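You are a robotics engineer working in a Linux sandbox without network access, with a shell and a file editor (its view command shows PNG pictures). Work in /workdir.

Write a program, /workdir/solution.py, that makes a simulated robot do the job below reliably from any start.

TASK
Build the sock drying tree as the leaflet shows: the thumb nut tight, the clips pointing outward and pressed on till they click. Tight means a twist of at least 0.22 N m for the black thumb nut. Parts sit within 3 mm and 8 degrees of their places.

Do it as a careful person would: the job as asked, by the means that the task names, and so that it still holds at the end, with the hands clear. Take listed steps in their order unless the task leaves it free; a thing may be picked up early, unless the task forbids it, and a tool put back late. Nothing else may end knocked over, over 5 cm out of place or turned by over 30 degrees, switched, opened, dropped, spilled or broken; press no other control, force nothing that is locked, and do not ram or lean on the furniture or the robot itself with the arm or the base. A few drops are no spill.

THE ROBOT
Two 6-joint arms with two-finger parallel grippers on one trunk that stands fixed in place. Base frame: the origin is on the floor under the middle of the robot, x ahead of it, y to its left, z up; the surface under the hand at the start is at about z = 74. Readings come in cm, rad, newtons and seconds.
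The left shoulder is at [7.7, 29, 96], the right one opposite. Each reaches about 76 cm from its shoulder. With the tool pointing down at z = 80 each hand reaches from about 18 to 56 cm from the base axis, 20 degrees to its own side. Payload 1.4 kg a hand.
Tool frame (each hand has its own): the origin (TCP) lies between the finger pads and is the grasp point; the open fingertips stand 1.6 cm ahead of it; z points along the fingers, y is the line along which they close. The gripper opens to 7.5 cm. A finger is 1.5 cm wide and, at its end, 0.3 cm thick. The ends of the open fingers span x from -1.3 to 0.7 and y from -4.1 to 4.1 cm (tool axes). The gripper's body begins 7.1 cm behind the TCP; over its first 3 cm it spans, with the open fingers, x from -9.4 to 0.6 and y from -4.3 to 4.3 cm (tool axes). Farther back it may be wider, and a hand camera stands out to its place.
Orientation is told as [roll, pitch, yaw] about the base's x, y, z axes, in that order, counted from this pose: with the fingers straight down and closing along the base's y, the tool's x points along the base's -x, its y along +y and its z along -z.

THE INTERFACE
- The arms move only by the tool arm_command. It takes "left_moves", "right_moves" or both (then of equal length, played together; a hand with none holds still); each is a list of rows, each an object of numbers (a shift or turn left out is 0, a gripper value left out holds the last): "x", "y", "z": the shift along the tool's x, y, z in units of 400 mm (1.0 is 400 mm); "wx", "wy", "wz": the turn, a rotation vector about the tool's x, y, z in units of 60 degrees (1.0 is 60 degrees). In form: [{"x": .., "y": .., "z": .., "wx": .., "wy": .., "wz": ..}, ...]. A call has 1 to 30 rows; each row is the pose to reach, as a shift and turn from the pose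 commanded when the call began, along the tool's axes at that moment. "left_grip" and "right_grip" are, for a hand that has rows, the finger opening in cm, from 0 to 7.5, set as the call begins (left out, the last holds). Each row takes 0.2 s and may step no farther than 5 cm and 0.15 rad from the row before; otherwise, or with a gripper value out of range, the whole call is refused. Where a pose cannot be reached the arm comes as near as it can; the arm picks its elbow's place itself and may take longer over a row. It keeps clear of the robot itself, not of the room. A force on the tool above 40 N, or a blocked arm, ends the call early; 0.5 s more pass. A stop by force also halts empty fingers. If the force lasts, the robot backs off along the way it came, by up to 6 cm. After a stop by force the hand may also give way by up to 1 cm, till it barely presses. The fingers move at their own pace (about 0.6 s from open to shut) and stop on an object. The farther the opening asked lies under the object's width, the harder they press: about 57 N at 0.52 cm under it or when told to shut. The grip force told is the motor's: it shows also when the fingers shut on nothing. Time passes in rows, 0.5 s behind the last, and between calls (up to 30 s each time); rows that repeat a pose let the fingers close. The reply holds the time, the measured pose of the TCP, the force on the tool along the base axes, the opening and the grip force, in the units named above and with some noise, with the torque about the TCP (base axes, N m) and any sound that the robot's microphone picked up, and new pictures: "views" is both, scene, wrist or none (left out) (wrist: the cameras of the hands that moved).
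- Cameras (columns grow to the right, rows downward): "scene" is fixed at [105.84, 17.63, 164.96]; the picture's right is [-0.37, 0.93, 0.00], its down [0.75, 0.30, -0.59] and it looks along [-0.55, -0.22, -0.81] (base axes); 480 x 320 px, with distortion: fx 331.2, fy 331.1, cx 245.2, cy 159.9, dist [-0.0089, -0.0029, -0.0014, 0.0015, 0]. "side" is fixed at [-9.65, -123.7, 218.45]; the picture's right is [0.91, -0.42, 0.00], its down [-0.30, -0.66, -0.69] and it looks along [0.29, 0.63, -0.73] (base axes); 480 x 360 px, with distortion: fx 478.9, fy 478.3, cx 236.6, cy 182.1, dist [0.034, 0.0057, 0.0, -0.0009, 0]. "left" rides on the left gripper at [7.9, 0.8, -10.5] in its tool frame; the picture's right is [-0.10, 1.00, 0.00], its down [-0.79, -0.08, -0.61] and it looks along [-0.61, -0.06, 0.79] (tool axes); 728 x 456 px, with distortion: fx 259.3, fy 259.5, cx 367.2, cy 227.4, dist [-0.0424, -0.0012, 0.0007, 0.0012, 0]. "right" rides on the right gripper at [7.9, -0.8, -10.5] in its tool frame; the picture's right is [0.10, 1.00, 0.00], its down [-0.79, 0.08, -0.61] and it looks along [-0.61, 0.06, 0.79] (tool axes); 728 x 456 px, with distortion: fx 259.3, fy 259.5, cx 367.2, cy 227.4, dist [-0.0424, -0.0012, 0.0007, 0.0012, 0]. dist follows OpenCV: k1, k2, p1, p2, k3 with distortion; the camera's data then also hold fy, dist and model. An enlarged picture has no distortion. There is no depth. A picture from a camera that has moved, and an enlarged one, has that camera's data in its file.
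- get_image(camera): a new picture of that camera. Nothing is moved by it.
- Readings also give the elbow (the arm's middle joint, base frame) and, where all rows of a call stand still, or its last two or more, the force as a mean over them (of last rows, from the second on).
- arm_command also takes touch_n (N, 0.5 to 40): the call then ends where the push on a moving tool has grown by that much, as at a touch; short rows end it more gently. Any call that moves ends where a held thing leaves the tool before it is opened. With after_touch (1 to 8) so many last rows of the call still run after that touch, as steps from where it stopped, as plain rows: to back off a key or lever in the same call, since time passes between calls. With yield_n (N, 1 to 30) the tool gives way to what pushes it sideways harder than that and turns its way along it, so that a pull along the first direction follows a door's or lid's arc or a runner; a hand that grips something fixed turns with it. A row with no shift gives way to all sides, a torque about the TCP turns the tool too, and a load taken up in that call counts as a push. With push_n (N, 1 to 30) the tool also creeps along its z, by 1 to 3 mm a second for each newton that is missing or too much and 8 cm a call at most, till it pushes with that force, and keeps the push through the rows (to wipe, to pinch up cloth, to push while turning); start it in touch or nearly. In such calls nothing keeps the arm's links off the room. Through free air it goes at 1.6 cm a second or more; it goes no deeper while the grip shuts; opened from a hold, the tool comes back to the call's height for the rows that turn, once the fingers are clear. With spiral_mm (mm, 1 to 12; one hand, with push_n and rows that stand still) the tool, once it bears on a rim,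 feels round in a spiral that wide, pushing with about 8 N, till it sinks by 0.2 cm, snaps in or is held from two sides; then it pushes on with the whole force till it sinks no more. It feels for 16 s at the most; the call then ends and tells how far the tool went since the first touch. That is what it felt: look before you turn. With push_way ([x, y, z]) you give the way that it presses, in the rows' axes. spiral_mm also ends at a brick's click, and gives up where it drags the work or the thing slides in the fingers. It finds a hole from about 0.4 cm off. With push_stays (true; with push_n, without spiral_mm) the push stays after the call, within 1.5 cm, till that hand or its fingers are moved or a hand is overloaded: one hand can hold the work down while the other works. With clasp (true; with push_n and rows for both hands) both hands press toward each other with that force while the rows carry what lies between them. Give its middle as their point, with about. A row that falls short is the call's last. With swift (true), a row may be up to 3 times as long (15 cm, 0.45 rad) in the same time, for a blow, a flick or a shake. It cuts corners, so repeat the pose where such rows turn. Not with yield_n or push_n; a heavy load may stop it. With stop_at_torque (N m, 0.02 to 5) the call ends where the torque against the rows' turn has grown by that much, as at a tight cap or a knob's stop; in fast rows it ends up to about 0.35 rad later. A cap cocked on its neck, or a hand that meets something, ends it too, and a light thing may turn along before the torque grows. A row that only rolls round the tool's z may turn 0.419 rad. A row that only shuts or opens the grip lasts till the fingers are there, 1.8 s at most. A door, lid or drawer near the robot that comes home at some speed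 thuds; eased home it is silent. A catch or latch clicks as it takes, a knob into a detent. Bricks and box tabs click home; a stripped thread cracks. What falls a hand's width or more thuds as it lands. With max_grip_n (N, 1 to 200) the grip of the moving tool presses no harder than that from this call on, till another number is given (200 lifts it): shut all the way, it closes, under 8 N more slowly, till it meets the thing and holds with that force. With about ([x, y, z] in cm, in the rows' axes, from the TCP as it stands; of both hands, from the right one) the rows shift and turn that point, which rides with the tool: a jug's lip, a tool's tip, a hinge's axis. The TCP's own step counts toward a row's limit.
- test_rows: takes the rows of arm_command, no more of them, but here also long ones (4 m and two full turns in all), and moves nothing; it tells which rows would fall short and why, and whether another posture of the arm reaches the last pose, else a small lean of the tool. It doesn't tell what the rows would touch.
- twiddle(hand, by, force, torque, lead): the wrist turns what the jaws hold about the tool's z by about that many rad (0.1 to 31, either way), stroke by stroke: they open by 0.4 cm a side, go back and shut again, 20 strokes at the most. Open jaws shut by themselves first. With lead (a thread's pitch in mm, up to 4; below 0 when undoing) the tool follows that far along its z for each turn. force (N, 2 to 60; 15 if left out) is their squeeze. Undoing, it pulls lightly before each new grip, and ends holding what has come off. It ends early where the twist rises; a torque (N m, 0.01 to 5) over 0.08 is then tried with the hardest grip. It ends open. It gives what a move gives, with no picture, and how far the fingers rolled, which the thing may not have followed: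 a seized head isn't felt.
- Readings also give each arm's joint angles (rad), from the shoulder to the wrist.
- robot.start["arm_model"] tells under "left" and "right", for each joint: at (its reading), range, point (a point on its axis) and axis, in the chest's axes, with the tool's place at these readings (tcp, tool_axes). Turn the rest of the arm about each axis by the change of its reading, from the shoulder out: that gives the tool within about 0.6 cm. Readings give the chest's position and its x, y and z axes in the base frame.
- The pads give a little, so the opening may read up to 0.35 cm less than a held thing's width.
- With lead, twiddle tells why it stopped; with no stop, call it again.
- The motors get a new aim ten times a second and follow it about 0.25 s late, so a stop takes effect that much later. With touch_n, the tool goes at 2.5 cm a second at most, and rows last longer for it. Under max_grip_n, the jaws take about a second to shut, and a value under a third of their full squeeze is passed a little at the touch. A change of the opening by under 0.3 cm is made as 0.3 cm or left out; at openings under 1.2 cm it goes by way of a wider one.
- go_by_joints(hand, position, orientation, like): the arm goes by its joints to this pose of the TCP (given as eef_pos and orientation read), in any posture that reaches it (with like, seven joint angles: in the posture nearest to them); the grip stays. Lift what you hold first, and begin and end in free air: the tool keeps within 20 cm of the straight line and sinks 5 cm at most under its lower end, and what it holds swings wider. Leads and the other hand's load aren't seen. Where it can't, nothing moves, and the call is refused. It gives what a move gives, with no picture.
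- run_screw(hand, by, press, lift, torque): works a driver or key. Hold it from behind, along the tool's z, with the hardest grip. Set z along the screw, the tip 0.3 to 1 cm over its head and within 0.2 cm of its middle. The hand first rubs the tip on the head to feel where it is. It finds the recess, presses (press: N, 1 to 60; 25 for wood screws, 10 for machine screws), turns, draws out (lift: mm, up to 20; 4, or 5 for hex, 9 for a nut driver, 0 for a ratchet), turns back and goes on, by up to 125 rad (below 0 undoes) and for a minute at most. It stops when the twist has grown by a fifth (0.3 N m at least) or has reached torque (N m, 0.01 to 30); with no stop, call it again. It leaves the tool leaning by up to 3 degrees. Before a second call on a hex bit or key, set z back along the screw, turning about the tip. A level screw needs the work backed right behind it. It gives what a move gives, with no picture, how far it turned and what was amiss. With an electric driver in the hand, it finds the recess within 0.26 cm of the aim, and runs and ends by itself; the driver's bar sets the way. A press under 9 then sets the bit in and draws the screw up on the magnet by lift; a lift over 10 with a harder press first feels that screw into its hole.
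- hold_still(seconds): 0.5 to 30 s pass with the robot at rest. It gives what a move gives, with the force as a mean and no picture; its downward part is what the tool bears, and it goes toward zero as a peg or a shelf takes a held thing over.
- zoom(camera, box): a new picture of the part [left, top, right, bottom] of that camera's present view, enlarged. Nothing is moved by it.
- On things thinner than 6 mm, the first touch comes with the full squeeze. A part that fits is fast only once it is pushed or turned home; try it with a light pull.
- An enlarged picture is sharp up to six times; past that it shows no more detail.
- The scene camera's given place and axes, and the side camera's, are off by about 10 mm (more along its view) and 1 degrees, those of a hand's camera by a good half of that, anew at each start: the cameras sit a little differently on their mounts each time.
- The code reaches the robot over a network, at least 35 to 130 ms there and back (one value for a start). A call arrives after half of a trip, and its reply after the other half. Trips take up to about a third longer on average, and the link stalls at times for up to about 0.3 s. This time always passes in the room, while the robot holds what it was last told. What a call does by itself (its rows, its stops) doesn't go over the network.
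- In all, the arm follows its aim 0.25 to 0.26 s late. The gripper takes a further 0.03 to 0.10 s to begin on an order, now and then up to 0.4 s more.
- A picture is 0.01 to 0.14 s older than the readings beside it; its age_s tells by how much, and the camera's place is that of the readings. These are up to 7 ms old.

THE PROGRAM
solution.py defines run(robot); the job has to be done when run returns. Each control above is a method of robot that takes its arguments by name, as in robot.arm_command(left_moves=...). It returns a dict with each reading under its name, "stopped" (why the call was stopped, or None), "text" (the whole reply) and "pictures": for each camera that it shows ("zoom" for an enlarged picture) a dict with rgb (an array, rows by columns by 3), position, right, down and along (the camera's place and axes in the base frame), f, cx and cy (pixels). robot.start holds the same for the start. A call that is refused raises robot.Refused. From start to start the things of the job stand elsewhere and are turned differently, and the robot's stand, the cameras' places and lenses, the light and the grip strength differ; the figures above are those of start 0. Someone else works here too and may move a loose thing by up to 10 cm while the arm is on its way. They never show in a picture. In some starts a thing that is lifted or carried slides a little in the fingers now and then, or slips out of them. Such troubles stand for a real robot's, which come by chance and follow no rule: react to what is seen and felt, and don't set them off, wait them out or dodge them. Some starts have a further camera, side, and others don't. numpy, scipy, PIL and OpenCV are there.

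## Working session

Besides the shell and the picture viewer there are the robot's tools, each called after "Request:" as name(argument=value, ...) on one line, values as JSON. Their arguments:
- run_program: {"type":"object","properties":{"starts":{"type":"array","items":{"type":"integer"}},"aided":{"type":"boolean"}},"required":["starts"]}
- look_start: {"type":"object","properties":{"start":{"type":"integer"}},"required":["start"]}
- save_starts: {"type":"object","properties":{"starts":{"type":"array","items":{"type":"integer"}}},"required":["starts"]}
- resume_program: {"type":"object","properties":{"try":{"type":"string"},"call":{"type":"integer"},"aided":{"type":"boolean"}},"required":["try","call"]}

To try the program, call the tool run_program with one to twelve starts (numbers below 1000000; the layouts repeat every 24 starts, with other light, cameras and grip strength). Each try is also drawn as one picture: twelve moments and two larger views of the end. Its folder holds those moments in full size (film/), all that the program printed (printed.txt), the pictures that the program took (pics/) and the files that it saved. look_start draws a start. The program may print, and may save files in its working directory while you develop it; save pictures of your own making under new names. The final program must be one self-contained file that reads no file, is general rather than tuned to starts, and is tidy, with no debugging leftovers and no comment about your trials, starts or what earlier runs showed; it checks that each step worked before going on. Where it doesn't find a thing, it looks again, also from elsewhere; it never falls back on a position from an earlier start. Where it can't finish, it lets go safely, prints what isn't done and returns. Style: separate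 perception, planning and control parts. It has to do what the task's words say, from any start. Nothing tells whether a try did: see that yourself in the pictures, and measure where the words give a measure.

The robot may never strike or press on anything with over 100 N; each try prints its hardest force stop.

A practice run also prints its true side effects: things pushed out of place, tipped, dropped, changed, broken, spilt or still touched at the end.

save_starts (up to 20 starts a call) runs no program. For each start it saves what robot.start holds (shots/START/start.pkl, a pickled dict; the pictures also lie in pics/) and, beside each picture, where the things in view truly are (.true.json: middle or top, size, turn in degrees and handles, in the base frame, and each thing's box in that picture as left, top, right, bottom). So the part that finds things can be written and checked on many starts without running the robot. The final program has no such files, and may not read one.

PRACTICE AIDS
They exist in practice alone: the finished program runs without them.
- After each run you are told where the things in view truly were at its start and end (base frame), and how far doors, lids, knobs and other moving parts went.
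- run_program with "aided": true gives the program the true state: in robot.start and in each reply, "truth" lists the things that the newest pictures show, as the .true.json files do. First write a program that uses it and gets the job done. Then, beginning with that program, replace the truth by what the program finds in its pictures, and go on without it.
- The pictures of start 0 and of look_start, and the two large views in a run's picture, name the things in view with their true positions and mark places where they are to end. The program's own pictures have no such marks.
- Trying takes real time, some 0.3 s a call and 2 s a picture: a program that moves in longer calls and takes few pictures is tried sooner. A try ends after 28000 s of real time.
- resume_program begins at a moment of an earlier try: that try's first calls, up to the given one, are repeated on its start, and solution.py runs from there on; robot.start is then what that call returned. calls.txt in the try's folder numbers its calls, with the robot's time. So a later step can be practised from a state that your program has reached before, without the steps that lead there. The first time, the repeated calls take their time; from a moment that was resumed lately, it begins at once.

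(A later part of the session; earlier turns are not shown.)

```bash
cd /workdir && cat src/f_world.py src/g_eyes.py
```

```text
@dataclass(eq=False)
class Thing:
    kind: Kind
    place: np.ndarray
    slot: slice                 # its share of the estimator's state
    mounted: bool = False
    seat: "Seat" = None
    sightings: int = 0

    @property
    def middle(self):
        return apply(self.place, self.kind.middle)


@dataclass(eq=False)
class Seat:
    """A place in the tree, with the heights above it at which the part's bore has to find something."""
    anchor: Thing
    offset: np.ndarray
    gates: list

    @property
    def place(self):
        return self.anchor.place @ self.offset


class World:
    """A Kalman filter for the places of the things and for the errors of each arm's readings.

    An arm's true joint angles are the readings plus an offset, a sag under its own weight, and a
    wobble that fades as it moves on. Its camera sits a little off the given mount.
    """

    OFFSET, SAG, WOBBLE, MOUNT, PER_ARM, MOST_THINGS = 0, 6, 12, 18, 24, 24
    SAG_MEAN = np.array([0, 0.04, 0.06, 0.4, 0.4, 0]) * DEG
    WOBBLE_SIZE = np.array([0.08, 0.08, 0.08, 0.13, 0.13, 0.15]) * DEG

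    def __init__(self, mounts):
        self.mounts, self.things = dict(mounts), []
        self.errors = {name: np.r_[np.zeros(6), self.SAG_MEAN, np.zeros(6)] for name in SIDES}
        arm = np.r_[np.array([1, 1.5, 1.5, 2.5, 2, 2]) * DEG, self.SAG_MEAN * 0.8, self.WOBBLE_SIZE, [0.4] * 3, [0.6 * DEG] * 3]
        self.covariance = np.diag(np.r_[arm, arm, np.zeros(6 * self.MOST_THINGS)] ** 2)
        self.table = None

    def _share(self, name, part):
        first = self.PER_ARM * list(SIDES).index(name) + part
        return slice(first, first + 6)

    def joint_errors(self, name, q):
        offset, sag, wobble = self.errors[name].reshape(3, 6)
        return offset + sag * weight_torques(q, SIDES[name]) + wobble

    def tool(self, name, q):
        """The true pose of the tool at these readings."""
        return forward(q + self.joint_errors(name, q), SIDES[name])

    def arm_moved(self, name, change):
        if change > 3e-3:
            kept, wobble = 0.9 * math.exp(-change / 0.25), self._share(name, self.WOBBLE)
            self.errors[name][self.WOBBLE:] *= kept
            self.covariance[wobble] *= kept
            self.covariance[:, wobble] *= kept
            self.covariance[wobble, wobble] += np.diag((1 - kept ** 2) * self.WOBBLE_SIZE ** 2)

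    def loose(self, kind=None):
        return [thing for thing in self.things if not thing.mounted and kind in (None, thing.kind)]

    def mounted(self, kind):
        return [thing for thing in self.things if thing.mounted and thing.kind is kind]

    def free_seats(self, kind):
        anchor_kind, offsets, gates = MOUNTS[kind]
        seats = [Seat(anchor, offset, gates) for anchor in self.mounted(anchor_kind) for offset in offsets]
        return [seat for seat in seats if all(apart(seat.place[:3, 3], thing.place[:3, 3]) > 1 for thing in self.mounted(kind))]

    def riders(self, anchor):
        """All that is mounted on a thing, and on that in turn."""
        direct = [thing for thing in self.things if thing.seat and thing.seat.anchor is anchor]
        return direct + [rider for thing in direct for rider in self.riders(thing)]

    def add(self, kind, place, shifts, turns, seat=None):
        taken = {thing.slot.start for thing in self.things}
        first = next(k for k in range(2 * self.PER_ARM, len(self.covariance), 6) if k not in taken)
        thing = Thing(kind, place, slice(first, first + 6), seat is not None, seat)
        self.covariance[thing.slot] = self.covariance[:, thing.slot] = 0
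        self.things.append(thing)
        self.doubt(thing, shifts, turns)
        return thing

    def doubt(self, thing, shifts, turns):
        """Allows for a move of the thing, by so much along and about the base's axes."""
        self.covariance[thing.slot, thing.slot] += np.diag(np.r_[shifts, turns[:2], turns[2] * (thing.kind.period > 0)] ** 2)

    def _sensitivity(self, name, q, thing):
        """How each state shifts and turns the thing, or else the fingers, in the eyes of a camera."""
        rows, tool = np.zeros((6, len(self.covariance))), self.tool(name, q)
        point = (thing.place if thing else tool)[:3, 3]
        lever, axes = point - (tool @ self.mounts[name])[:3, 3], tool[:3, :3]
        rows[:, self._share(name, self.MOUNT)] = -np.block([[axes, np.cross(axes.T, lever).T], [0 * axes, axes]])
        if thing:
            joints = jacobian(q + self.joint_errors(name, q), SIDES[name], point)
            rows[:, self._share(name, self.OFFSET)] = rows[:, self._share(name, self.WOBBLE)] = -joints
            rows[:, self._share(name, self.SAG)] = -joints * weight_torques(q, SIDES[name])
            rows[:, thing.slot] = np.eye(6)
        return rows

    def spread(self, name, q, thing=None):
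        rows = self._sensitivity(name, q, thing)
        return rows @ self.covariance @ rows.T

    def learn(self, name, q, fit, thing=None):
        """Takes in the fit of a thing, or else of the fingers, seen from the hand's camera."""
        rows = self._sensitivity(name, q, thing)
        miss = between(thing.place if thing else self.tool(name, q), fit.place)
        cross = self.covariance @ rows.T
        gain = cross @ np.linalg.inv(np.eye(6) + fit.information @ rows @ cross)
        change = gain @ (fit.information @ miss + fit.pull)
        self.covariance -= gain @ fit.information @ cross.T
        self.covariance = (self.covariance + self.covariance.T) / 2
        for arm in SIDES:
            self.errors[arm] += change[self._share(arm, 0).start:self._share(arm, self.MOUNT).start]
            self.mounts[arm] = nudged(self.mounts[arm], change[self._share(arm, self.MOUNT)])
        for each in self.things:
            each.place = nudged(each.place, change[each.slot])
        if thing:
            thing.sightings += 1


class Eyes:
    """Takes pictures with the hands' cameras and keeps the world up to date with them."""

    def __init__(self, robot, world):
        self.robot, self.world = robot, world
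        self.gains = {name: colour_gain([robot.start["pictures"][name]]) for name in SIDES}

    def lens(self, hand, tool=None):
        """The hand's camera, where it is now or where it would be with the tool at a pose."""
        tool = hand.tool if tool is None else tool
        return Lens(self.robot.start["pictures"][hand.name], tool @ self.world.mounts[hand.name])

    def _view(self, hand, picture):
        hand.note_camera(camera_pose(picture))
        return View(picture, self.lens(hand).place, self.gains[hand.name])

    def wide_picture(self, hand):
        DEV.call()  # dev
        return self.robot.get_image(camera=hand.name)["pictures"][hand.name]

    def closeup(self, hand, points, slack):
        """An enlarged view of these points with some room round them; None if they don't show."""
        lens = self.lens(hand)
        pixels = lens.pixels(points)
        shown = lens.shows(pixels)
        if shown.mean() < 0.25:
            return None
        room = slack * lens.focal[0] / np.median(lens.local(points)[shown, 2]) + 3
        low, high = pixels[shown].min(0) - room, pixels[shown].max(0) + room
        size = lens.size * np.clip(((high - low) / lens.size).max(), 1 / 6, 0.98)
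        corner = np.clip((low + high - size) / 2, 0, lens.size - size)
        DEV.call()  # dev
        return self._view(hand, self.robot.zoom(camera=hand.name, box=np.r_[corner, corner + size].round(1).tolist())["pictures"]["zoom"])

    def blockers(self, hand, without=None, tool=None):
        tool = hand.tool if tool is None else tool
        found = [(hand_shape(round(hand.width, 2)), tool)]
        found += [(thing.kind.shape, thing.place) for thing in self.world.things if thing is not without]
        if hand.held and hand.held is not without:
            found.append((hand.held.kind.shape, tool @ hand.held.place))
        return found

    def sight_fingers(self, hand):
        """Finds out how the camera sits on the hand."""
        shape = hand_shape(round(hand.width, 2))
        view = self.closeup(hand, apply(hand.tool, shape.points), 0.5)
        fit = Fitter(view, shape, []).fit(hand.tool, self.world.spread(hand.name, hand.q))
        DEV.fit("fingers", view, shape, hand.tool, self.world.spread(hand.name, hand.q), [], None, fit)  # dev
        if fit.good:
            self.world.learn(hand.name, hand.q, fit)
        return fit.good

    def sight(self, hand, thing, starts=(), moved=None, focus=None):
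        """Measures a thing where it is believed to be; failing that, allows for a move (shifts, turns)."""
        world, shape = self.world, thing.kind.shape
        spread = world.spread(hand.name, hand.q, thing)
        slack = min(2.0, 0.5 + 2 * math.sqrt(spread[:2, :2].trace()) + (moved[0][0] if moved else 0))
        view = self.closeup(hand, apply(thing.place, thing.kind.probes) if focus is None else focus, slack)
        if view is None:
            return False
        fitter = Fitter(view, shape, self.blockers(hand, thing))
        fit = fitter.fit(thing.place, spread, starts)
        DEV.fit(thing.kind.name, view, shape, thing.place, spread, fitter.blockers, starts, fit)  # dev
        if moved and not (fit.good and fit.outline > 0.75):
            wider = fitter.fit(thing.place, spread + spread_of(np.eye(4), *moved), starts)
            DEV.fit(thing.kind.name + " moved", view, shape, thing.place, spread + spread_of(np.eye(4), *moved), fitter.blockers, starts, wider)  # dev
            if wider.good and wider.merit > fit.merit + 0.1:
                world.doubt(thing, *moved)
                fit = wider
        if fit.good:
            riders = {rider: inverse(thing.place) @ rider.place for rider in world.riders(thing)}
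            world.learn(hand.name, hand.q, fit, thing)
            for rider, offset in riders.items():
                rider.place = thing.place @ offset
        return fit.good

    def sight_held(self, hand):
        """Measures how the held part sits in the fingers. It can slide along them and swing between them."""
        held, tool = hand.held, hand.tool
        shape, guess = held.kind.shape, tool @ held.expected
        view = self.closeup(hand, apply(guess, held.kind.probes), 0.8)
        if view is None:
            return False
        fitter, pad = Fitter(view, shape, self.blockers(hand, held)), apply(inverse(held.expected), (0, 0, PAD))
        lever = np.kron([[0, 1], [0, 0]], np.cross(np.eye(3), guess[:3, 3] - apply(guess, pad)).T) + np.eye(6)
        spread = lever @ spread_of(tool, (0.1, 0.06, 0.06), np.array([1, 1, 1.5]) * DEG) @ lever.T
        fit = fitter.fit(guess, spread)
        DEV.fit("held " + held.kind.name, view, shape, guess, spread, fitter.blockers, None, fit)  # dev
        slid = False
        if not (fit.good and fit.outline > 0.85):
            swung = [turned_about(guess, pad, angle * DEG * tool[:3, 1]) for angle in (-25, -12, 0, 12, 25)]
            spread = lever @ spread_of(tool, (0.4, 0.08, 0.4), np.array([2, 8, 3]) * DEG) @ lever.T
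            wider = fitter.fit(guess, spread, swung)
            DEV.fit("held swung " + held.kind.name, view, shape, guess, spread, fitter.blockers, swung, wider)  # dev
            if wider.good and wider.merit > fit.merit + 0.1:
                fit, slid = wider, True
        if fit.good:
            turn = 0 if held.kind.period else -yaw_of(inverse(guess) @ fit.place)
            held.place = inverse(tool) @ fit.place @ upright((0, 0, 0), turn)
            held.expected = held.place if slid else held.expected
        return fit.good

    def hex_scores(self, hand, stand, yaws):
        view = self.closeup(hand, apply(stand.place, np.linspace(POST_TOP, HEX_TOP, 9)[:, None] * UP), 0.8)
        scores = hex_scores(view, stand.place, yaws, self.blockers(hand, stand)) if view else np.zeros(len(yaws))
        DEV.hexagon(view, stand, yaws, scores, self.blockers(hand, stand))  # dev
        return scores

    def covered(self, hand, view):
        """The part of a view that the hand, its load and the tree take up."""
        mask = np.zeros(view.size[::-1], np.uint8)
        tree = [(thing.kind.shape, thing.place) for thing in self.world.things if thing.mounted]
        load = [(hand.held.kind.shape, hand.tool @ hand.held.place)] if hand.held else []
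        for shape, place in [(hand_shape(round(hand.width, 2)), hand.tool)] + load + tree:
            mask |= view.silhouette(shape, place)
        return cv2.dilate(mask, np.ones((7, 7)))

    def glance(self, hand, picture=None, again=0):
        """Brings the loose things in line with a wide view: measures new ones, and so many known ones again."""
        view = self._view(hand, picture or self.wide_picture(hand))
        covered, matched = self.covered(hand, view), []
        found = [(kind, view.pixels(apply(place, kind.middle)), yaw_of(place)) for kind, place in candidates(view, covered)]
        DEV.glance(view, covered, found)  # dev
        for kind, pixel, yaw in sorted(found, key=lambda each: (each[0].count, -each[0].length)):
            middle = self.lens(hand).on_level(pixel[None], TABLE + kind.middle[2])[0]
            if min(apart(middle, shoulder(side)) for side in SIDES.values()) > 80 or self.world.mounted(kind) and kind.count == 1:
                continue
            thing = self._known(hand, kind, middle, yaw, matched)
            if thing is None:
                thing = self._register(hand, kind, middle, yaw)
            elif again > 0 and (kind.count == 1 or thing.sightings < 3):
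                again -= self.sight(hand, thing, [thing.place, shifted(thing.place, (middle - thing.middle) * (1, 1, 0))])
            matched += [thing] if thing else []
        self._forget_absent(hand, view, covered, matched)

    def _known(self, hand, kind, middle, yaw, matched):
        for thing in sorted(self.world.loose(kind), key=lambda each: apart(each.middle, middle)):
            doubt = math.sqrt(self.world.spread(hand.name, hand.q, thing)[:2, :2].trace())
            aligned = kind.period < 3 or abs(wrap(yaw - yaw_of(thing.place), math.pi)) < 25 * DEG
            if thing not in matched and aligned and apart(thing.middle, middle) < 1.5 + 0.08 * kind.length + 2.5 * doubt:
                return thing
        return None

    def _register(self, hand, kind, middle, yaw):
        yaws = [yaw, yaw + math.pi] if kind.period > 3 else np.arange(0, kind.period + 1e-6, 12 * DEG)[:5]
        starts = [upright((*middle[:2], TABLE), each) @ pose((-kind.middle[0], 0, 0)) for each in yaws]
        thing = self.world.add(kind, starts[0], (5, 5, 0.01), np.array([0.05, 0.05, 15]) * DEG)
        view = self.closeup(hand, np.vstack([apply(start, kind.probes) for start in starts]), 1.2)
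        spread = self.world.spread(hand.name, hand.q, thing)
        fitter = view and Fitter(view, kind.shape, self.blockers(hand, thing))
        fit = view and fitter.fit(starts[0], spread, starts)
        DEV.fit("new " + kind.name, view, kind.shape, starts[0], spread, fitter and fitter.blockers, starts, fit)  # dev
        if not (fit and fit.good and fit.outline > 0.65):
            self.world.things.remove(thing)
            return None
        thing.place = upright((*fit.place[:2, 3], TABLE), yaw_of(fit.place))
        self.world.learn(hand.name, hand.q, fit, thing)
        for twin in self.world.loose(kind):
            if twin is not thing and apart(twin.middle, thing.middle) < 2.5:
                self.world.things.remove(twin)
        return thing

    def _forget_absent(self, hand, view, covered, matched):
        lens, table = self.lens(hand), view.mask("table")
        for thing in self.world.loose():
            pixels = lens.pixels((apply(thing.place, thing.kind.probes) + thing.middle) / 2)
            sure = self.world.spread(hand.name, hand.q, thing)[:2, :2].trace() < 0.3 ** 2
            if thing not in matched and sure and lens.shows(pixels).all() and not looked_up(covered, pixels).any():
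                if looked_up(table, pixels).mean() > 0.85:
                    DEV.log("gone", thing.kind.name, thing.middle)  # dev
                    self.world.things.remove(thing)
        for kind in KINDS:
            held = hand.held is not None and hand.held.kind is kind
            spare = len(self.world.loose(kind)) + len(self.world.mounted(kind)) + held - kind.count
            fresh = [thing for thing in matched if thing.kind is kind and thing.sightings == 1]
            unseen = [thing for thing in self.world.loose(kind) if thing not in matched]
            unseen.sort(key=lambda thing: min((apart(thing.middle, each.middle) for each in fresh), default=0))
            for thing in unseen[:max(0, spare)]:
                DEV.log("surplus", thing.kind.name, thing.middle)  # dev
                self.world.things.remove(thing)

    def map_table(self, shots):
        """From wide pictures, each with its hand and that hand's readings."""
        views = []
        for hand, q, picture in shots:
            tool = self.world.tool(hand.name, q)
            view = View(picture, self.lens(hand, tool).place, self.gains[hand.name])
            views.append((view, cv2.dilate(view.silhouette(hand_shape(OPEN), tool), np.ones((7, 7)))))
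        self.world.table = TableMap(views)
```

```bash
cd /workdir && cat src/h_plan.py
```

```text
# ======================================================================================
# Planning: grasps, places to put things down, and ways that keep clear
# ======================================================================================

@dataclass(eq=False)
class Grasp:
    tool: np.ndarray        # in the part's frame
    width: float
    opening: float
    cost: float
    exact: bool = True      # fit for mounting the part, not only for carrying it
    rise: float = 3.5       # length of the straight way down to it
    skew: float = 0.0       # how far the closing fingers turn the part
    margin: float = 0.3     # room that the hand needs

    @classmethod
    def of(cls, held):
        return cls(inverse(held.place), held.width, held.width + 1.5, 0, margin=-0.15)

    @cached_property
    def closed(self):
        """The tool in the part's frame once the fingers have turned it."""
        return turned_about(self.tool, (0, 0, PAD), -self.skew * UP)


@dataclass
class Pick:
    hand: "Hand"
    thing: Thing
    grasp: Grasp
    cost: float


def pinch(at, lowest, yaw, pitch, roll=0.0):
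    """The tool pose with the pads at a point seen from above and the fingertips at a height."""
    tool = tool_pose((0, 0, 0), yaw, pitch, roll)
    tips = apply(tool, [(x, 0, FINGER_TIP) for x in (-FINGER_FRONT, FINGER_FRONT)])
    pad = apply(tool, (0, 0, PAD))
    return shifted(tool, (at[0] - pad[0], at[1] - pad[1], lowest - tips[:, 2].min()))


@lru_cache
def grasps_of(kind):
    pitches, yaws = np.arange(-10, 46, 5) * DEG, np.arange(0, 360, 15) * DEG

    def effort(pitch):
        return ((pitch - 3 * DEG) / (18 * DEG)) ** 2

    if kind in (ARM, CLIP):
        spots, lowest, width = ((3.7, 4.7), 0.35, 1.16) if kind is ARM else ((1.15,), 0.25, 1.25)
        found = [Grasp(pinch((x, 0), lowest, flip, pitch), width, 3.0, effort(pitch) + flip / 4 + 0.1 * k, pitch < 31 * DEG)
                 for k, x in enumerate(spots) for flip in (0, math.pi) for pitch in pitches]
        return found + [Grasp(pinch(kind.middle, 0.25, flip + skew * DEG, pitch), width, 3 + abs(skew) / 25, effort(pitch) + abs(skew) / 8,
                              False, skew=skew * DEG)
                        for skew in (-55, -40, -20, 0, 20, 40, 55) for flip in (0, math.pi) for pitch in pitches[2:]]
    lowest, width, steepest, rise = {STAND: (10.3, 1.57, 0, 9.0), DRIP: (1.2, 2.98, 0, 4.0), HUB: (2.25, 2.0, 26 * DEG, 4.0),
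                                     CLAMP: (0.72, 3.0, 26 * DEG, 3.5), NUT: (0.55, 3.15, 1 * DEG, 3.5)}[kind]
    found = [Grasp(pinch((0, 0), lowest, yaw, pitch), width, width + 2.2, effort(pitch), -DEG < pitch < steepest, rise)
             for yaw in yaws for pitch in pitches[1:]]
    if kind is DRIP:
        found += [Grasp(upright((0, 0, 0), yaw) @ pinch((0, sign * 5.9), 0.6, 0, pitch, -sign * 13 * DEG), 0.27, 2.4, 2 * effort(pitch))
                  for yaw in yaws for sign in (1, -1) for pitch in pitches[1:7]]
    return found


class Planner:
    TRAVEL_MARGIN, RELEASE = 2.0, 0.8
    CANOPY = {STAND: 1.0, DRIP: 1.0, HUB: 1.0, ARM: 11.8, CLAMP: 11.8, NUT: 11.8, CLIP: 16.0}  # tree's radius at that step

    def __init__(self, world, hands):
        self.world, self.hands = world, hands
        self.site = None        # the stand's place to be, while it is not yet there
        self.random = np.random.default_rng(0)

    def obstacles(self, hand, without=()):
        blocks = [SHOULDER_BEAM, TRUNK, block(pose((14, -42 * hand.side, 0)), 89, 140, 0, 22, 17)]
        if self.world.table is None:
            return blocks + [block(pose((60, 0, 0)), 0, TABLE + STUD_TOP, 0, 40, 90), block(pose((80, 0, 0)), 0, 106, 0, 20, 90)]
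        if self.world.table.leaflet is not None:
            blocks += leaflet_blocks(self.world.table.leaflet)
        return blocks + [each for thing in self.world.things if thing not in without for each in thing.kind.blocks(thing.place)]

    def future_tree(self, kind):
        if self.site is None:
            return []
        return STAND.blocks(self.site) + [block(self.site, POST_TOP, POST_TOP + 2.5, self.CANOPY[kind])]

    def corridor(self):
        """The strip of table over which the stand will slide."""
        if self.site is None:
            return []
        start, end = self.world.loose(STAND)[0].place[:3, 3], self.site[:3, 3]
        return [block(upright((start + end) / 2, math.atan2(*(end - start)[1::-1])), 0, 5, 8.0, apart(start, end) / 2)]

    @staticmethod
    def clearance(tools, balls, blocks):
        """For each tool pose, the least room between the balls and the blocks or the table."""
        centres = balls[:, :3] @ tools[:, :3, :3].swapaxes(1, 2) + tools[:, None, :3, 3]
        room = np.minimum(distances(centres, blocks).min(-1), centres[..., 2] - TABLE + 0.15)
        return (room - balls[:, 3]).min(-1)

    @staticmethod
    def balls(hand, opening, held=None):
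        balls = hand_balls(round(opening, 1), hand.side)
        return np.vstack([balls, np.c_[apply(held.place, held.kind.probes), np.zeros(len(held.kind.probes))]]) if held else balls

    def strain(self, hand, tools):
        """Grows as the postures for these poses come near the arm's limits; infinite beyond them."""
        q = posture(tools, hand.side) - self.world.errors[hand.name][:6]
        room = np.minimum(q - JOINT_LOW, JOINT_HIGH - q)
        cost = (np.maximum(0.4 - room, 0) ** 2).sum(-1) * 20 + 0.2 * q[..., 5] ** 2
        return np.where((room > 0.08).all(-1), cost, np.inf)

    def _line_strain(self, hand, tools, rise):
        return np.maximum(self.strain(hand, tools), self.strain(hand, shifted(tools, np.multiply.outer(rise, UP))))

    def _line_clear(self, hand, tool, rise, opening, blocks, margin):
        tools = np.array([shifted(tool, height * UP) for height in np.linspace(0, rise, 2 + int(rise / 1.5))])
        return self.clearance(tools, self.balls(hand, opening), blocks).min() > margin

    def still_free(self, pick):
        hand, grasp = pick.hand, pick.grasp
        return self._line_clear(hand, pick.thing.place @ grasp.tool, grasp.rise, grasp.opening, self.obstacles(hand, [pick.thing]), 0.05)

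    def picks(self, hand, kind, place, grasps, blocks):
        """The strain of each of the grasps that can be had on a part at a place."""
        strains = self._line_strain(hand, place @ np.array([grasp.tool for grasp in grasps]), [grasp.rise for grasp in grasps])
        return {grasp: strain for grasp, strain in zip(grasps, strains)
                if strain < np.inf and self._line_clear(hand, place @ grasp.tool, grasp.rise, grasp.opening, blocks, grasp.margin)}

    def best_seat(self, hand, seats, grasp, blocks):
        """The least straining seat, with that strain, that a part held in this way can be put on."""
        rise = seats[0].gates[0] + 1.0
        strains = self._line_strain(hand, np.array([seat.place for seat in seats]) @ grasp.tool, rise)
        for k in np.argsort(strains)[:6]:
            if strains[k] < np.inf and self._line_clear(hand, seats[k].place @ grasp.tool, rise, grasp.width + self.RELEASE, blocks, grasp.margin):
                return seats[k], strains[k]
        return None, np.inf

    def tree_obstacles(self, hand, kind):
        """What the hand has to keep clear of while it mounts a part."""
        return self.obstacles(hand, self.world.mounted({CLIP: ARM, NUT: CLAMP}.get(kind)))

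    def mountings(self, kind):
        """For each hand, the grasps with which it can mount the part, each with the strain of that."""
        grasps, found = [grasp for grasp in grasps_of(kind) if grasp.exact], {}
        seats = self.world.free_seats(kind)
        for hand in self.hands:
            blocks = self.tree_obstacles(hand, kind)
            strains = {grasp: self.best_seat(hand, seats, grasp, blocks)[1] if seats else 0.0 for grasp in grasps}
            found[hand] = {grasp: strain for grasp, strain in strains.items() if strain < np.inf}
        return found

    def direct(self, things, mountings):
        """The best way to take one of the things straight to a seat."""
        found = [Pick(hand, thing, grasp, strain + 2 * options[grasp] + 2 * grasp.cost)
                 for hand, options in mountings.items() if options for thing in things
                 for grasp, strain in self.picks(hand, thing.kind, thing.place, list(options), self.obstacles(hand, [thing])).items()]
        return min(found, key=lambda pick: pick.cost, default=None)

    def in_the_way(self, thing):
        """Whether a part lies in the stand's path, or out of reach once the tree stands."""
        if distances(apply(thing.place, thing.kind.probes), self.corridor()).min() < 1.5:
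            return True
        gone = [thing] + self.world.loose(STAND)
        for hand in self.hands:
            picks = self.picks(hand, thing.kind, thing.place, grasps_of(thing.kind), self.obstacles(hand, gone) + self.future_tree(thing.kind))
            if sum(strain + grasp.cost < 5 for grasp, strain in picks.items()) >= 3:
                return False
        return apart(thing.middle, self.site[:3, 3]) < 32

    def free_places(self, kind, without):
        """Places on the table with room for a part."""
        yaws = np.arange(0, 360, 20) * DEG
        spots = np.array([(x, y, TABLE) for x in np.arange(24, 62, 3.0) for y in np.arange(-66, 67, 3.0)])
        turns = np.array([upright((0, 0, 0), yaw) @ pose((-kind.middle[0], 0, 0)) for yaw in yaws])
        places = shifted(np.tile(turns, (len(spots), 1, 1)), np.repeat(spots, len(turns), 0))
        outline = kind.probes[ConvexHull(kind.probes[:, :2]).vertices]
        points = np.vstack([outline, kind.middle]) @ places[:, :3, :3].swapaxes(1, 2) + places[:, None, :3, 3]
        room = distances(points, self.obstacles(self.hands[0], without) + self.corridor()).min((1, 2))
        room = np.minimum(room, self.world.table.from_edge(points.reshape(-1, 3)).reshape(len(places), -1).min(1) - 1)
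        return places[room > 2.8], room[room > 2.8]

    def staging(self, thing, mountings):
        """The best way to take a part so as to lay it down where it can be taken for mounting."""
        picks = []
        for hand in self.hands:
            strains = self.picks(hand, thing.kind, thing.place, grasps_of(thing.kind), self.obstacles(hand, [thing]))
            picks += sorted((Pick(hand, thing, grasp, strain + grasp.cost) for grasp, strain in strains.items()), key=lambda pick: pick.cost)[:12]
        return self.resting_place(thing, picks, mountings)[0]

    def resting_place(self, thing, picks, mountings):
        """The best of the picks for laying the part down, and the place for that."""
        kind, ways = thing.kind, []
        places, room = self.free_places(kind, [thing])
        blocks = {hand: self.obstacles(hand, [thing]) for hand in self.hands}
        onward = self._onward_costs(kind, places, mountings) + np.maximum(5 - room, 0) * 0.5
        onward += np.linalg.norm(places[:, :2, 3] - thing.place[:2, 3], axis=1) / 25
        for pick in picks:
            costs = pick.cost + self._line_strain(pick.hand, places @ pick.grasp.closed, pick.grasp.rise) + onward
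            ways += [(costs[k], pick, k) for k in np.argsort(costs)[:400] if costs[k] < np.inf]

        @lru_cache(maxsize=None)
        def serves(k):
            return any(self.picks(hand, kind, places[k], list(options), blocks[hand] + self.future_tree(kind))
                       for hand, options in mountings.items() if options)

        for cost, pick, k in sorted(ways, key=lambda way: way[0]):
            hand, grasp = pick.hand, pick.grasp
            if self._line_clear(hand, places[k] @ grasp.closed, grasp.rise, grasp.opening, blocks[hand], grasp.margin) and serves(k):
                return Pick(hand, thing, grasp, cost), places[k]
        return None, None

    def _onward_costs(self, kind, places, mountings):
        costs = np.full(len(places), np.inf)
        for hand, options in mountings.items():
            for grasp in sorted(options, key=lambda each: each.cost + options[each])[:40]:
                costs = np.minimum(costs, self.strain(hand, places @ grasp.tool) + grasp.cost + options[grasp])
        tree = self.world.mounted(STAND)[0].place if self.site is None else self.site
        middles = places[:, :3, :3] @ kind.middle + places[:, :3, 3]
        return costs + np.maximum(self.CANOPY[kind] + 13 - np.linalg.norm(middles[:, :2] - tree[:2, 3], axis=1), 0)

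    def drag(self, stand):
        """How to take the stand by its post, and the place as near to its site as that hand can slide it."""
        way = self.site[:3, 3] - stand.place[:3, 3]
        for share in (1, 0.75, 0.5, 0.3):
            goals = np.array([shifted(stand.place @ upright((0, 0, 0), yaw * DEG), share * way) for yaw in range(-40, 41, 10)])
            found = []
            for hand in self.hands:
                blocks = self.obstacles(hand, [stand])
                for grasp, strain in self.picks(hand, STAND, stand.place, grasps_of(STAND), self.obstacles(hand)).items():
                    costs = strain + 0.3 * grasp.cost + self._line_strain(hand, goals @ grasp.tool, grasp.rise) + np.abs(np.linspace(-1, 1, 9))
                    if costs.min() < np.inf and self._line_clear(hand, goals[costs.argmin()] @ grasp.tool, grasp.rise, grasp.opening, blocks, 0):
                        found.append((Pick(hand, stand, grasp, costs.min()), goals[costs.argmin()]))
            if found:
                return min(found, key=lambda each: each[0].cost)
        return None, None

    def lookouts(self, point, hands, distances=(6, 9)):
        """Hands and tool poses, the best first and all from different sides, that show a point between the open fingers."""
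        found = []
        for hand in hands:
            bearing = math.atan2(*(point - shoulder(hand.side))[1::-1])
            tools = np.array([tool_pose(point, bearing + yaw * DEG, pitch * DEG) @ pose((0, 0, -distance))
                              for yaw in range(-90, 91, 15) for pitch in (0, 10, 20, 30, 45) for distance in distances])
            costs = self.strain(hand, tools) + np.linalg.norm(tools[:, :3, 3] - point, axis=1) / 10 + 3 * (1 + tools[:, 2, 2])
            costs[self.clearance(tools, self.balls(hand, OPEN), self.obstacles(hand)) < self.TRAVEL_MARGIN] = np.inf
            found += [(cost, hand, tool) for cost, tool in zip(costs, tools) if cost < np.inf]
        chosen = []
        for _, hand, tool in sorted(found, key=lambda each: each[0]):
            if all(tool[:3, 1] @ other[:3, 1] < math.cos(25 * DEG) for _, other in chosen):
                chosen.append((hand, tool))
        return chosen

    def way_out(self, hand):
        """The pose straight above the tool at which the hand and its load are clear."""
        tools = shifted(np.tile(hand.tool, (20, 1, 1)), np.arange(20.0)[:, None] * UP)
        tools = tools[:max(1, np.cumprod(np.isfinite(posture(tools, hand.side)).all(1)).sum())]
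        room = self.clearance(tools, self.balls(hand, hand.width, hand.held), self.obstacles(hand))
        room = np.minimum(room, 1.5) - 0.01 * np.arange(len(tools))
        return tools[room.argmax()]

    def viewpoint(self, hand, eyes, entry, anchor):
        """A tool pose near the entry from which the anchor shows well past the hand and its load."""
        tools = np.array([shifted(entry, entry[:3, :2] @ (back, aside) * (1, 1, 0) + up * UP) for back in (-3, 0, 3, 6)
                          for aside in (-13, -8, -4, 0, 4, 8, 13) for up in (0.5, 3)])
        usable = (self.strain(hand, tools) < np.inf) & (self.clearance(tools, self.balls(hand, hand.width, hand.held), self.obstacles(hand)) > 1.0)
        points = apply(anchor.place, anchor.kind.probes)

        def worth(tool):
            lens = eyes.lens(hand, tool)
            shown = lens.shows(lens.pixels(points)) & lens.unhidden(points, eyes.blockers(hand, anchor, tool))
            return shown.mean() - 0.03 * norm(tool[:3, 3] - entry[:3, 3])

        return max(tools[usable], key=worth, default=entry)

    def route(self, hand, goal):
        """Postures from where the hand is to the goal posture, with room to spare between them."""
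        balls, blocks = self.balls(hand, max(hand.width, hand.opening), hand.held), np.array(self.obstacles(hand))
        errors = self.world.joint_errors(hand.name, hand.q)
        ends = np.array([hand.q, goal])
        end_tools = forward(ends + errors, hand.side)
        end_room = self.clearance(end_tools, balls, blocks)

        def free(postures):
            tools = forward(postures + errors, hand.side)
            gone = np.linalg.norm(tools[:, None, :3, 3] - end_tools[:, :3, 3], axis=-1)
            return self.clearance(tools, balls, blocks) > np.minimum(self.TRAVEL_MARGIN, (end_room + 0.2 * gone - 0.15).min(1))

        def open_between(a, b):
            return free(np.linspace(a, b, 3 + int(np.abs(b - a) @ (45, 45, 30, 25, 20, 12) / 1.5))).all()

        if open_between(*ends):
            return list(ends)
        lifted = posture(np.array([shifted(tool, h * UP) for tool in end_tools for h in (2, 5, 9, 14, 19)]), hand.side) - errors
        for scatter, count in ((0.2, 120), (0.35, 200), (0.5, 300)):
            noise = self.random.normal(0, scatter, (count, 6)) * (0.8, 1, 1, 0.6, 0.2, 0.8) - (0, 0.6 * scatter, 0, 0, 0, 0)
            noise[:, 3] -= noise[:, 1] + noise[:, 2]
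            nodes = np.vstack([lifted, ends[0] + self.random.uniform(-0.1, 1.1, (count, 1)) * (ends[1] - ends[0]) + noise])
            nodes = nodes[((nodes > JOINT_LOW + 0.06) & (nodes < JOINT_HIGH - 0.06)).all(1)]
            nodes = np.vstack([ends, nodes[free(nodes)]])
            way = self._shortest(nodes, forward(nodes, hand.side), open_between)
            if way:
                return way
        return None

    @staticmethod
    def _shortest(nodes, tools, open_between):
        """From the first node to the second; a link is only checked once the shortest way runs over it."""
        marks = np.c_[tools[:, :3, 3], 12 * tools[:, :3, 2], 6 * tools[:, :3, 0]]
        lengths, checked = np.linalg.norm(marks[:, None] - marks, axis=-1) + 1, set()
        for _ in range(500):
            before = dijkstra(lengths, indices=0, return_predecessors=True)[1]
            way = [1]
            while way[-1] > 0:
                way.append(before[way[-1]])
            if way[-1] < 0:
                return None
            for a, b in zip(way, way[1:]):
                if (a, b) not in checked and not open_between(nodes[a], nodes[b]):
                    lengths[a, b] = lengths[b, a] = np.inf
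                    break
                checked.add((a, b))
            else:
                return list(nodes[way[::-1]])
        return None
```

```bash
cd /workdir && cat src/i_hand.py
```

```text
# ======================================================================================
# Control: one arm with its gripper
# ======================================================================================

class Trouble(Exception):
    """A step went wrong in a way that another try may mend."""


@dataclass
class Held:
    kind: Kind
    width: float
    expected: np.ndarray    # its place in the tool frame, as it was taken
    place: np.ndarray       # and as last seen


class Hand:
    """Moves the true tool pose.

    The joints are soft and stick: each trails its aim by its friction and by a bias that is learnt. For fine
    moves the aim is shaken, less and less, which leaves the joints in the middle of their friction's range.
    """

    SHAKE = np.array([10, 27, -22, 15, -12, 12]) * 1e-3

    def __init__(self, robot, world, name):
        self.robot, self.world, self.name, self.side = robot, world, name, SIDES[name]
        self.held, self.q = None, posture(self.read_tool(robot.start, name), self.side)
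        self.given_mount = world.mounts[name]
        self._note(robot.start)
        self.aim, self.opening, self.aim_known = self.q.copy(), self.width, True
        self.bias = np.zeros(6)

    @staticmethod
    def read_tool(reply, name):
        return pose(reply[name + "_eef_pos"], Rotation.from_euler("xyz", reply[name + "_orientation"]).as_rotvec()) @ FINGERS_DOWN

    @property
    def tool(self):
        return self.world.tool(self.name, self.q)

    @property
    def load(self):
        """The place of the held part."""
        return self.tool @ self.held.place

    def _note_tool(self, reading):
        q = posture(reading, self.side)
        if np.isfinite(q).all():
            self.world.arm_moved(self.name, np.abs(q - self.q).max())
            self.q = q

    def note_camera(self, reading):
        self._note_tool(reading @ inverse(self.given_mount))

    def _note(self, reply):
        self._note_tool(self.read_tool(reply, self.name))
        self.width, self.report = reply[self.name + "_grip_width"], reply["text"]
        self.force = np.array(reply.get(self.name + "_mean force", reply[self.name + "_force"]))

    def _call(self, control, **arguments):
        DEV.call()  # dev
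        try:
            reply = control(**arguments)
        except self.robot.Refused as refusal:
            raise Trouble(f"the {self.name} arm refused a move: {refusal}") from refusal
        self._note(reply)
        DEV.reply(self, reply)  # dev
        return reply

    def _send(self, aims, opening=None, **options):
        """Plays a list of aims, with rows added where they lie too far apart."""
        rows, last = [], self.aim
        for aim in aims:
            step = between(forward(last, self.side), forward(aim, self.side))
            rows += list(np.linspace(last, aim, 2 + int(max(norm(step[:3]) / 4.2, norm(step[3:]) / 0.135)))[1:])
            last = aim
        if opening is not None:
            self.opening = options[self.name + "_grip"] = float(opening)
        for first in range(0, len(rows), 30):
            chunk = np.clip(rows[first:first + 30], JOINT_LOW - (0, 0, 0.1, 0, 0, 0), JOINT_HIGH)
            steps = inverse(forward(self.aim, self.side)) @ forward(chunk, self.side)
            moves = [dict(zip(("x", "y", "z", "wx", "wy", "wz"), np.r_[T[:3, 3] / 40, turn_of(T) / (60 * DEG)].tolist())) for T in steps]
            reply = self._call(self.robot.arm_command, **{self.name + "_moves": moves}, **options)
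            self.aim = chunk[-1]
            if reply["stopped"]:
                self.aim, self.aim_known = self.q.copy(), False
                raise Trouble(f"the {self.name} arm was stopped: {reply['stopped']}")
            if self.held and self.opening < self.held.width and self.width < 0.4 * self.held.width - 0.02:
                raise Trouble(f"the {self.held.kind.name} slipped out of the {self.name} hand")

    def readings_for(self, tool):
        true = posture(tool, self.side)
        if not np.isfinite(true).all():
            raise Trouble(f"the {self.name} arm can't reach a pose")
        return true - self.world.joint_errors(self.name, true)

    def _push_offset(self, q, force):
        """The part of the aim that makes the tool push with a force."""
        return jacobian(q, self.side, forward(q, self.side)[:3, 3])[:3].T @ force / 100 / STIFFNESS

    def follow(self, postures, opening=None, force=None, learn=0.25, shake=None):
        """Takes the readings through the postures, pushing with a force if one is given."""
        aims, passed, sense = [], self.q, np.zeros(6)
        for k, q in enumerate(postures):
            moving = np.abs(q - passed) > 2e-3
            sense, passed = np.where(moving, np.sign(q - passed), sense), np.where(moving, q, passed)
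            aim = q + self.bias + (sense * FRICTION_LAG if shake is None else (-1) ** k * shake[k] * self.SHAKE)
            aims.append(aim if force is None else aim + self._push_offset(q, force))
        self._send(aims, opening)
        DEV.follow(self, postures[-1], shake)  # dev
        if force is None and self.aim_known:
            self.bias += learn * np.clip(postures[-1] - self.q, -0.01, 0.01)

    def travel(self, corners, opening=None):
        pace, postures = 2.2 if self.held else 3.4, []
        for a, b in zip(corners, corners[1:]):
            step = between(forward(a, self.side), forward(b, self.side))
            postures += list(np.linspace(a, b, 2 + int(max(norm(step[:3]) / pace, norm(step[3:]) / 0.11)))[1:])
        before = postures[-2] if len(postures) > 1 else corners[0]
        self.follow(postures[:-1] + [before + share * (postures[-1] - before) for share in (0.6, 0.9, 1)], opening)

    def glide(self, goal, pace=0.5, start=None, **options):
        """Takes the tool along a straight line."""
        start = self.tool if start is None else start
        step = between(start, goal)
        count = 1 + int(max(norm(step[:3]) / pace, norm(step[3:]) / 0.08))
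        self.follow([self.readings_for(nudged(start, step * k / count)) for k in range(1, count + 1)], **options)

    def ease(self, goal, start=None, rows=28, **options):
        """A short and exact straight move."""
        start = self.tool if start is None else start
        step, shares = between(start, goal), np.linspace(0, 1, rows)
        postures = [self.readings_for(nudged(start, step * min(1, share / 0.65))) for share in shares]
        self.follow(postures, shake=np.r_[np.linspace(1, 0.12, rows - 1), 0], **options)

    def settle(self, goal, point, tolerance, tries):
        """Brings a point of the tool to its place in the goal pose."""
        for _ in range(tries):
            self.ease(goal, learn=0.6)
            miss = apply(goal, point) - apply(self.tool, point)
            DEV.note("settle", miss * 10, between(self.tool, goal)[3:] / DEG)  # dev
            if norm(miss * (1, 1, 0.5)) < tolerance:
                break

    def grip(self, opening):
        """Opens or shuts the fingers with the arm slack where it is."""
        rows = 2 + int(abs(opening - self.width) / 2.5)
        self._send([self.q + self.bias] * rows, opening)

    def twiddle(self, by, **options):
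        reply = self._call(self.robot.twiddle, hand=self.name, by=by, **options)
        self.aim, self.aim_known, self.opening = self.q.copy(), False, self.width
        return reply

    def reset_aim(self):
        """After a call that left the aim unknown, sets it anew. The hand must be in free air."""
        tool = forward(self.q, self.side)
        angles = Rotation.from_matrix((tool @ FINGERS_DOWN)[:3, :3]).as_euler("xyz")
        aim = self.q.copy()
        self._call(self.robot.go_by_joints, hand=self.name, position=tool[:3, 3].tolist(), orientation=angles.tolist())
        self.aim, self.aim_known = aim, True
```

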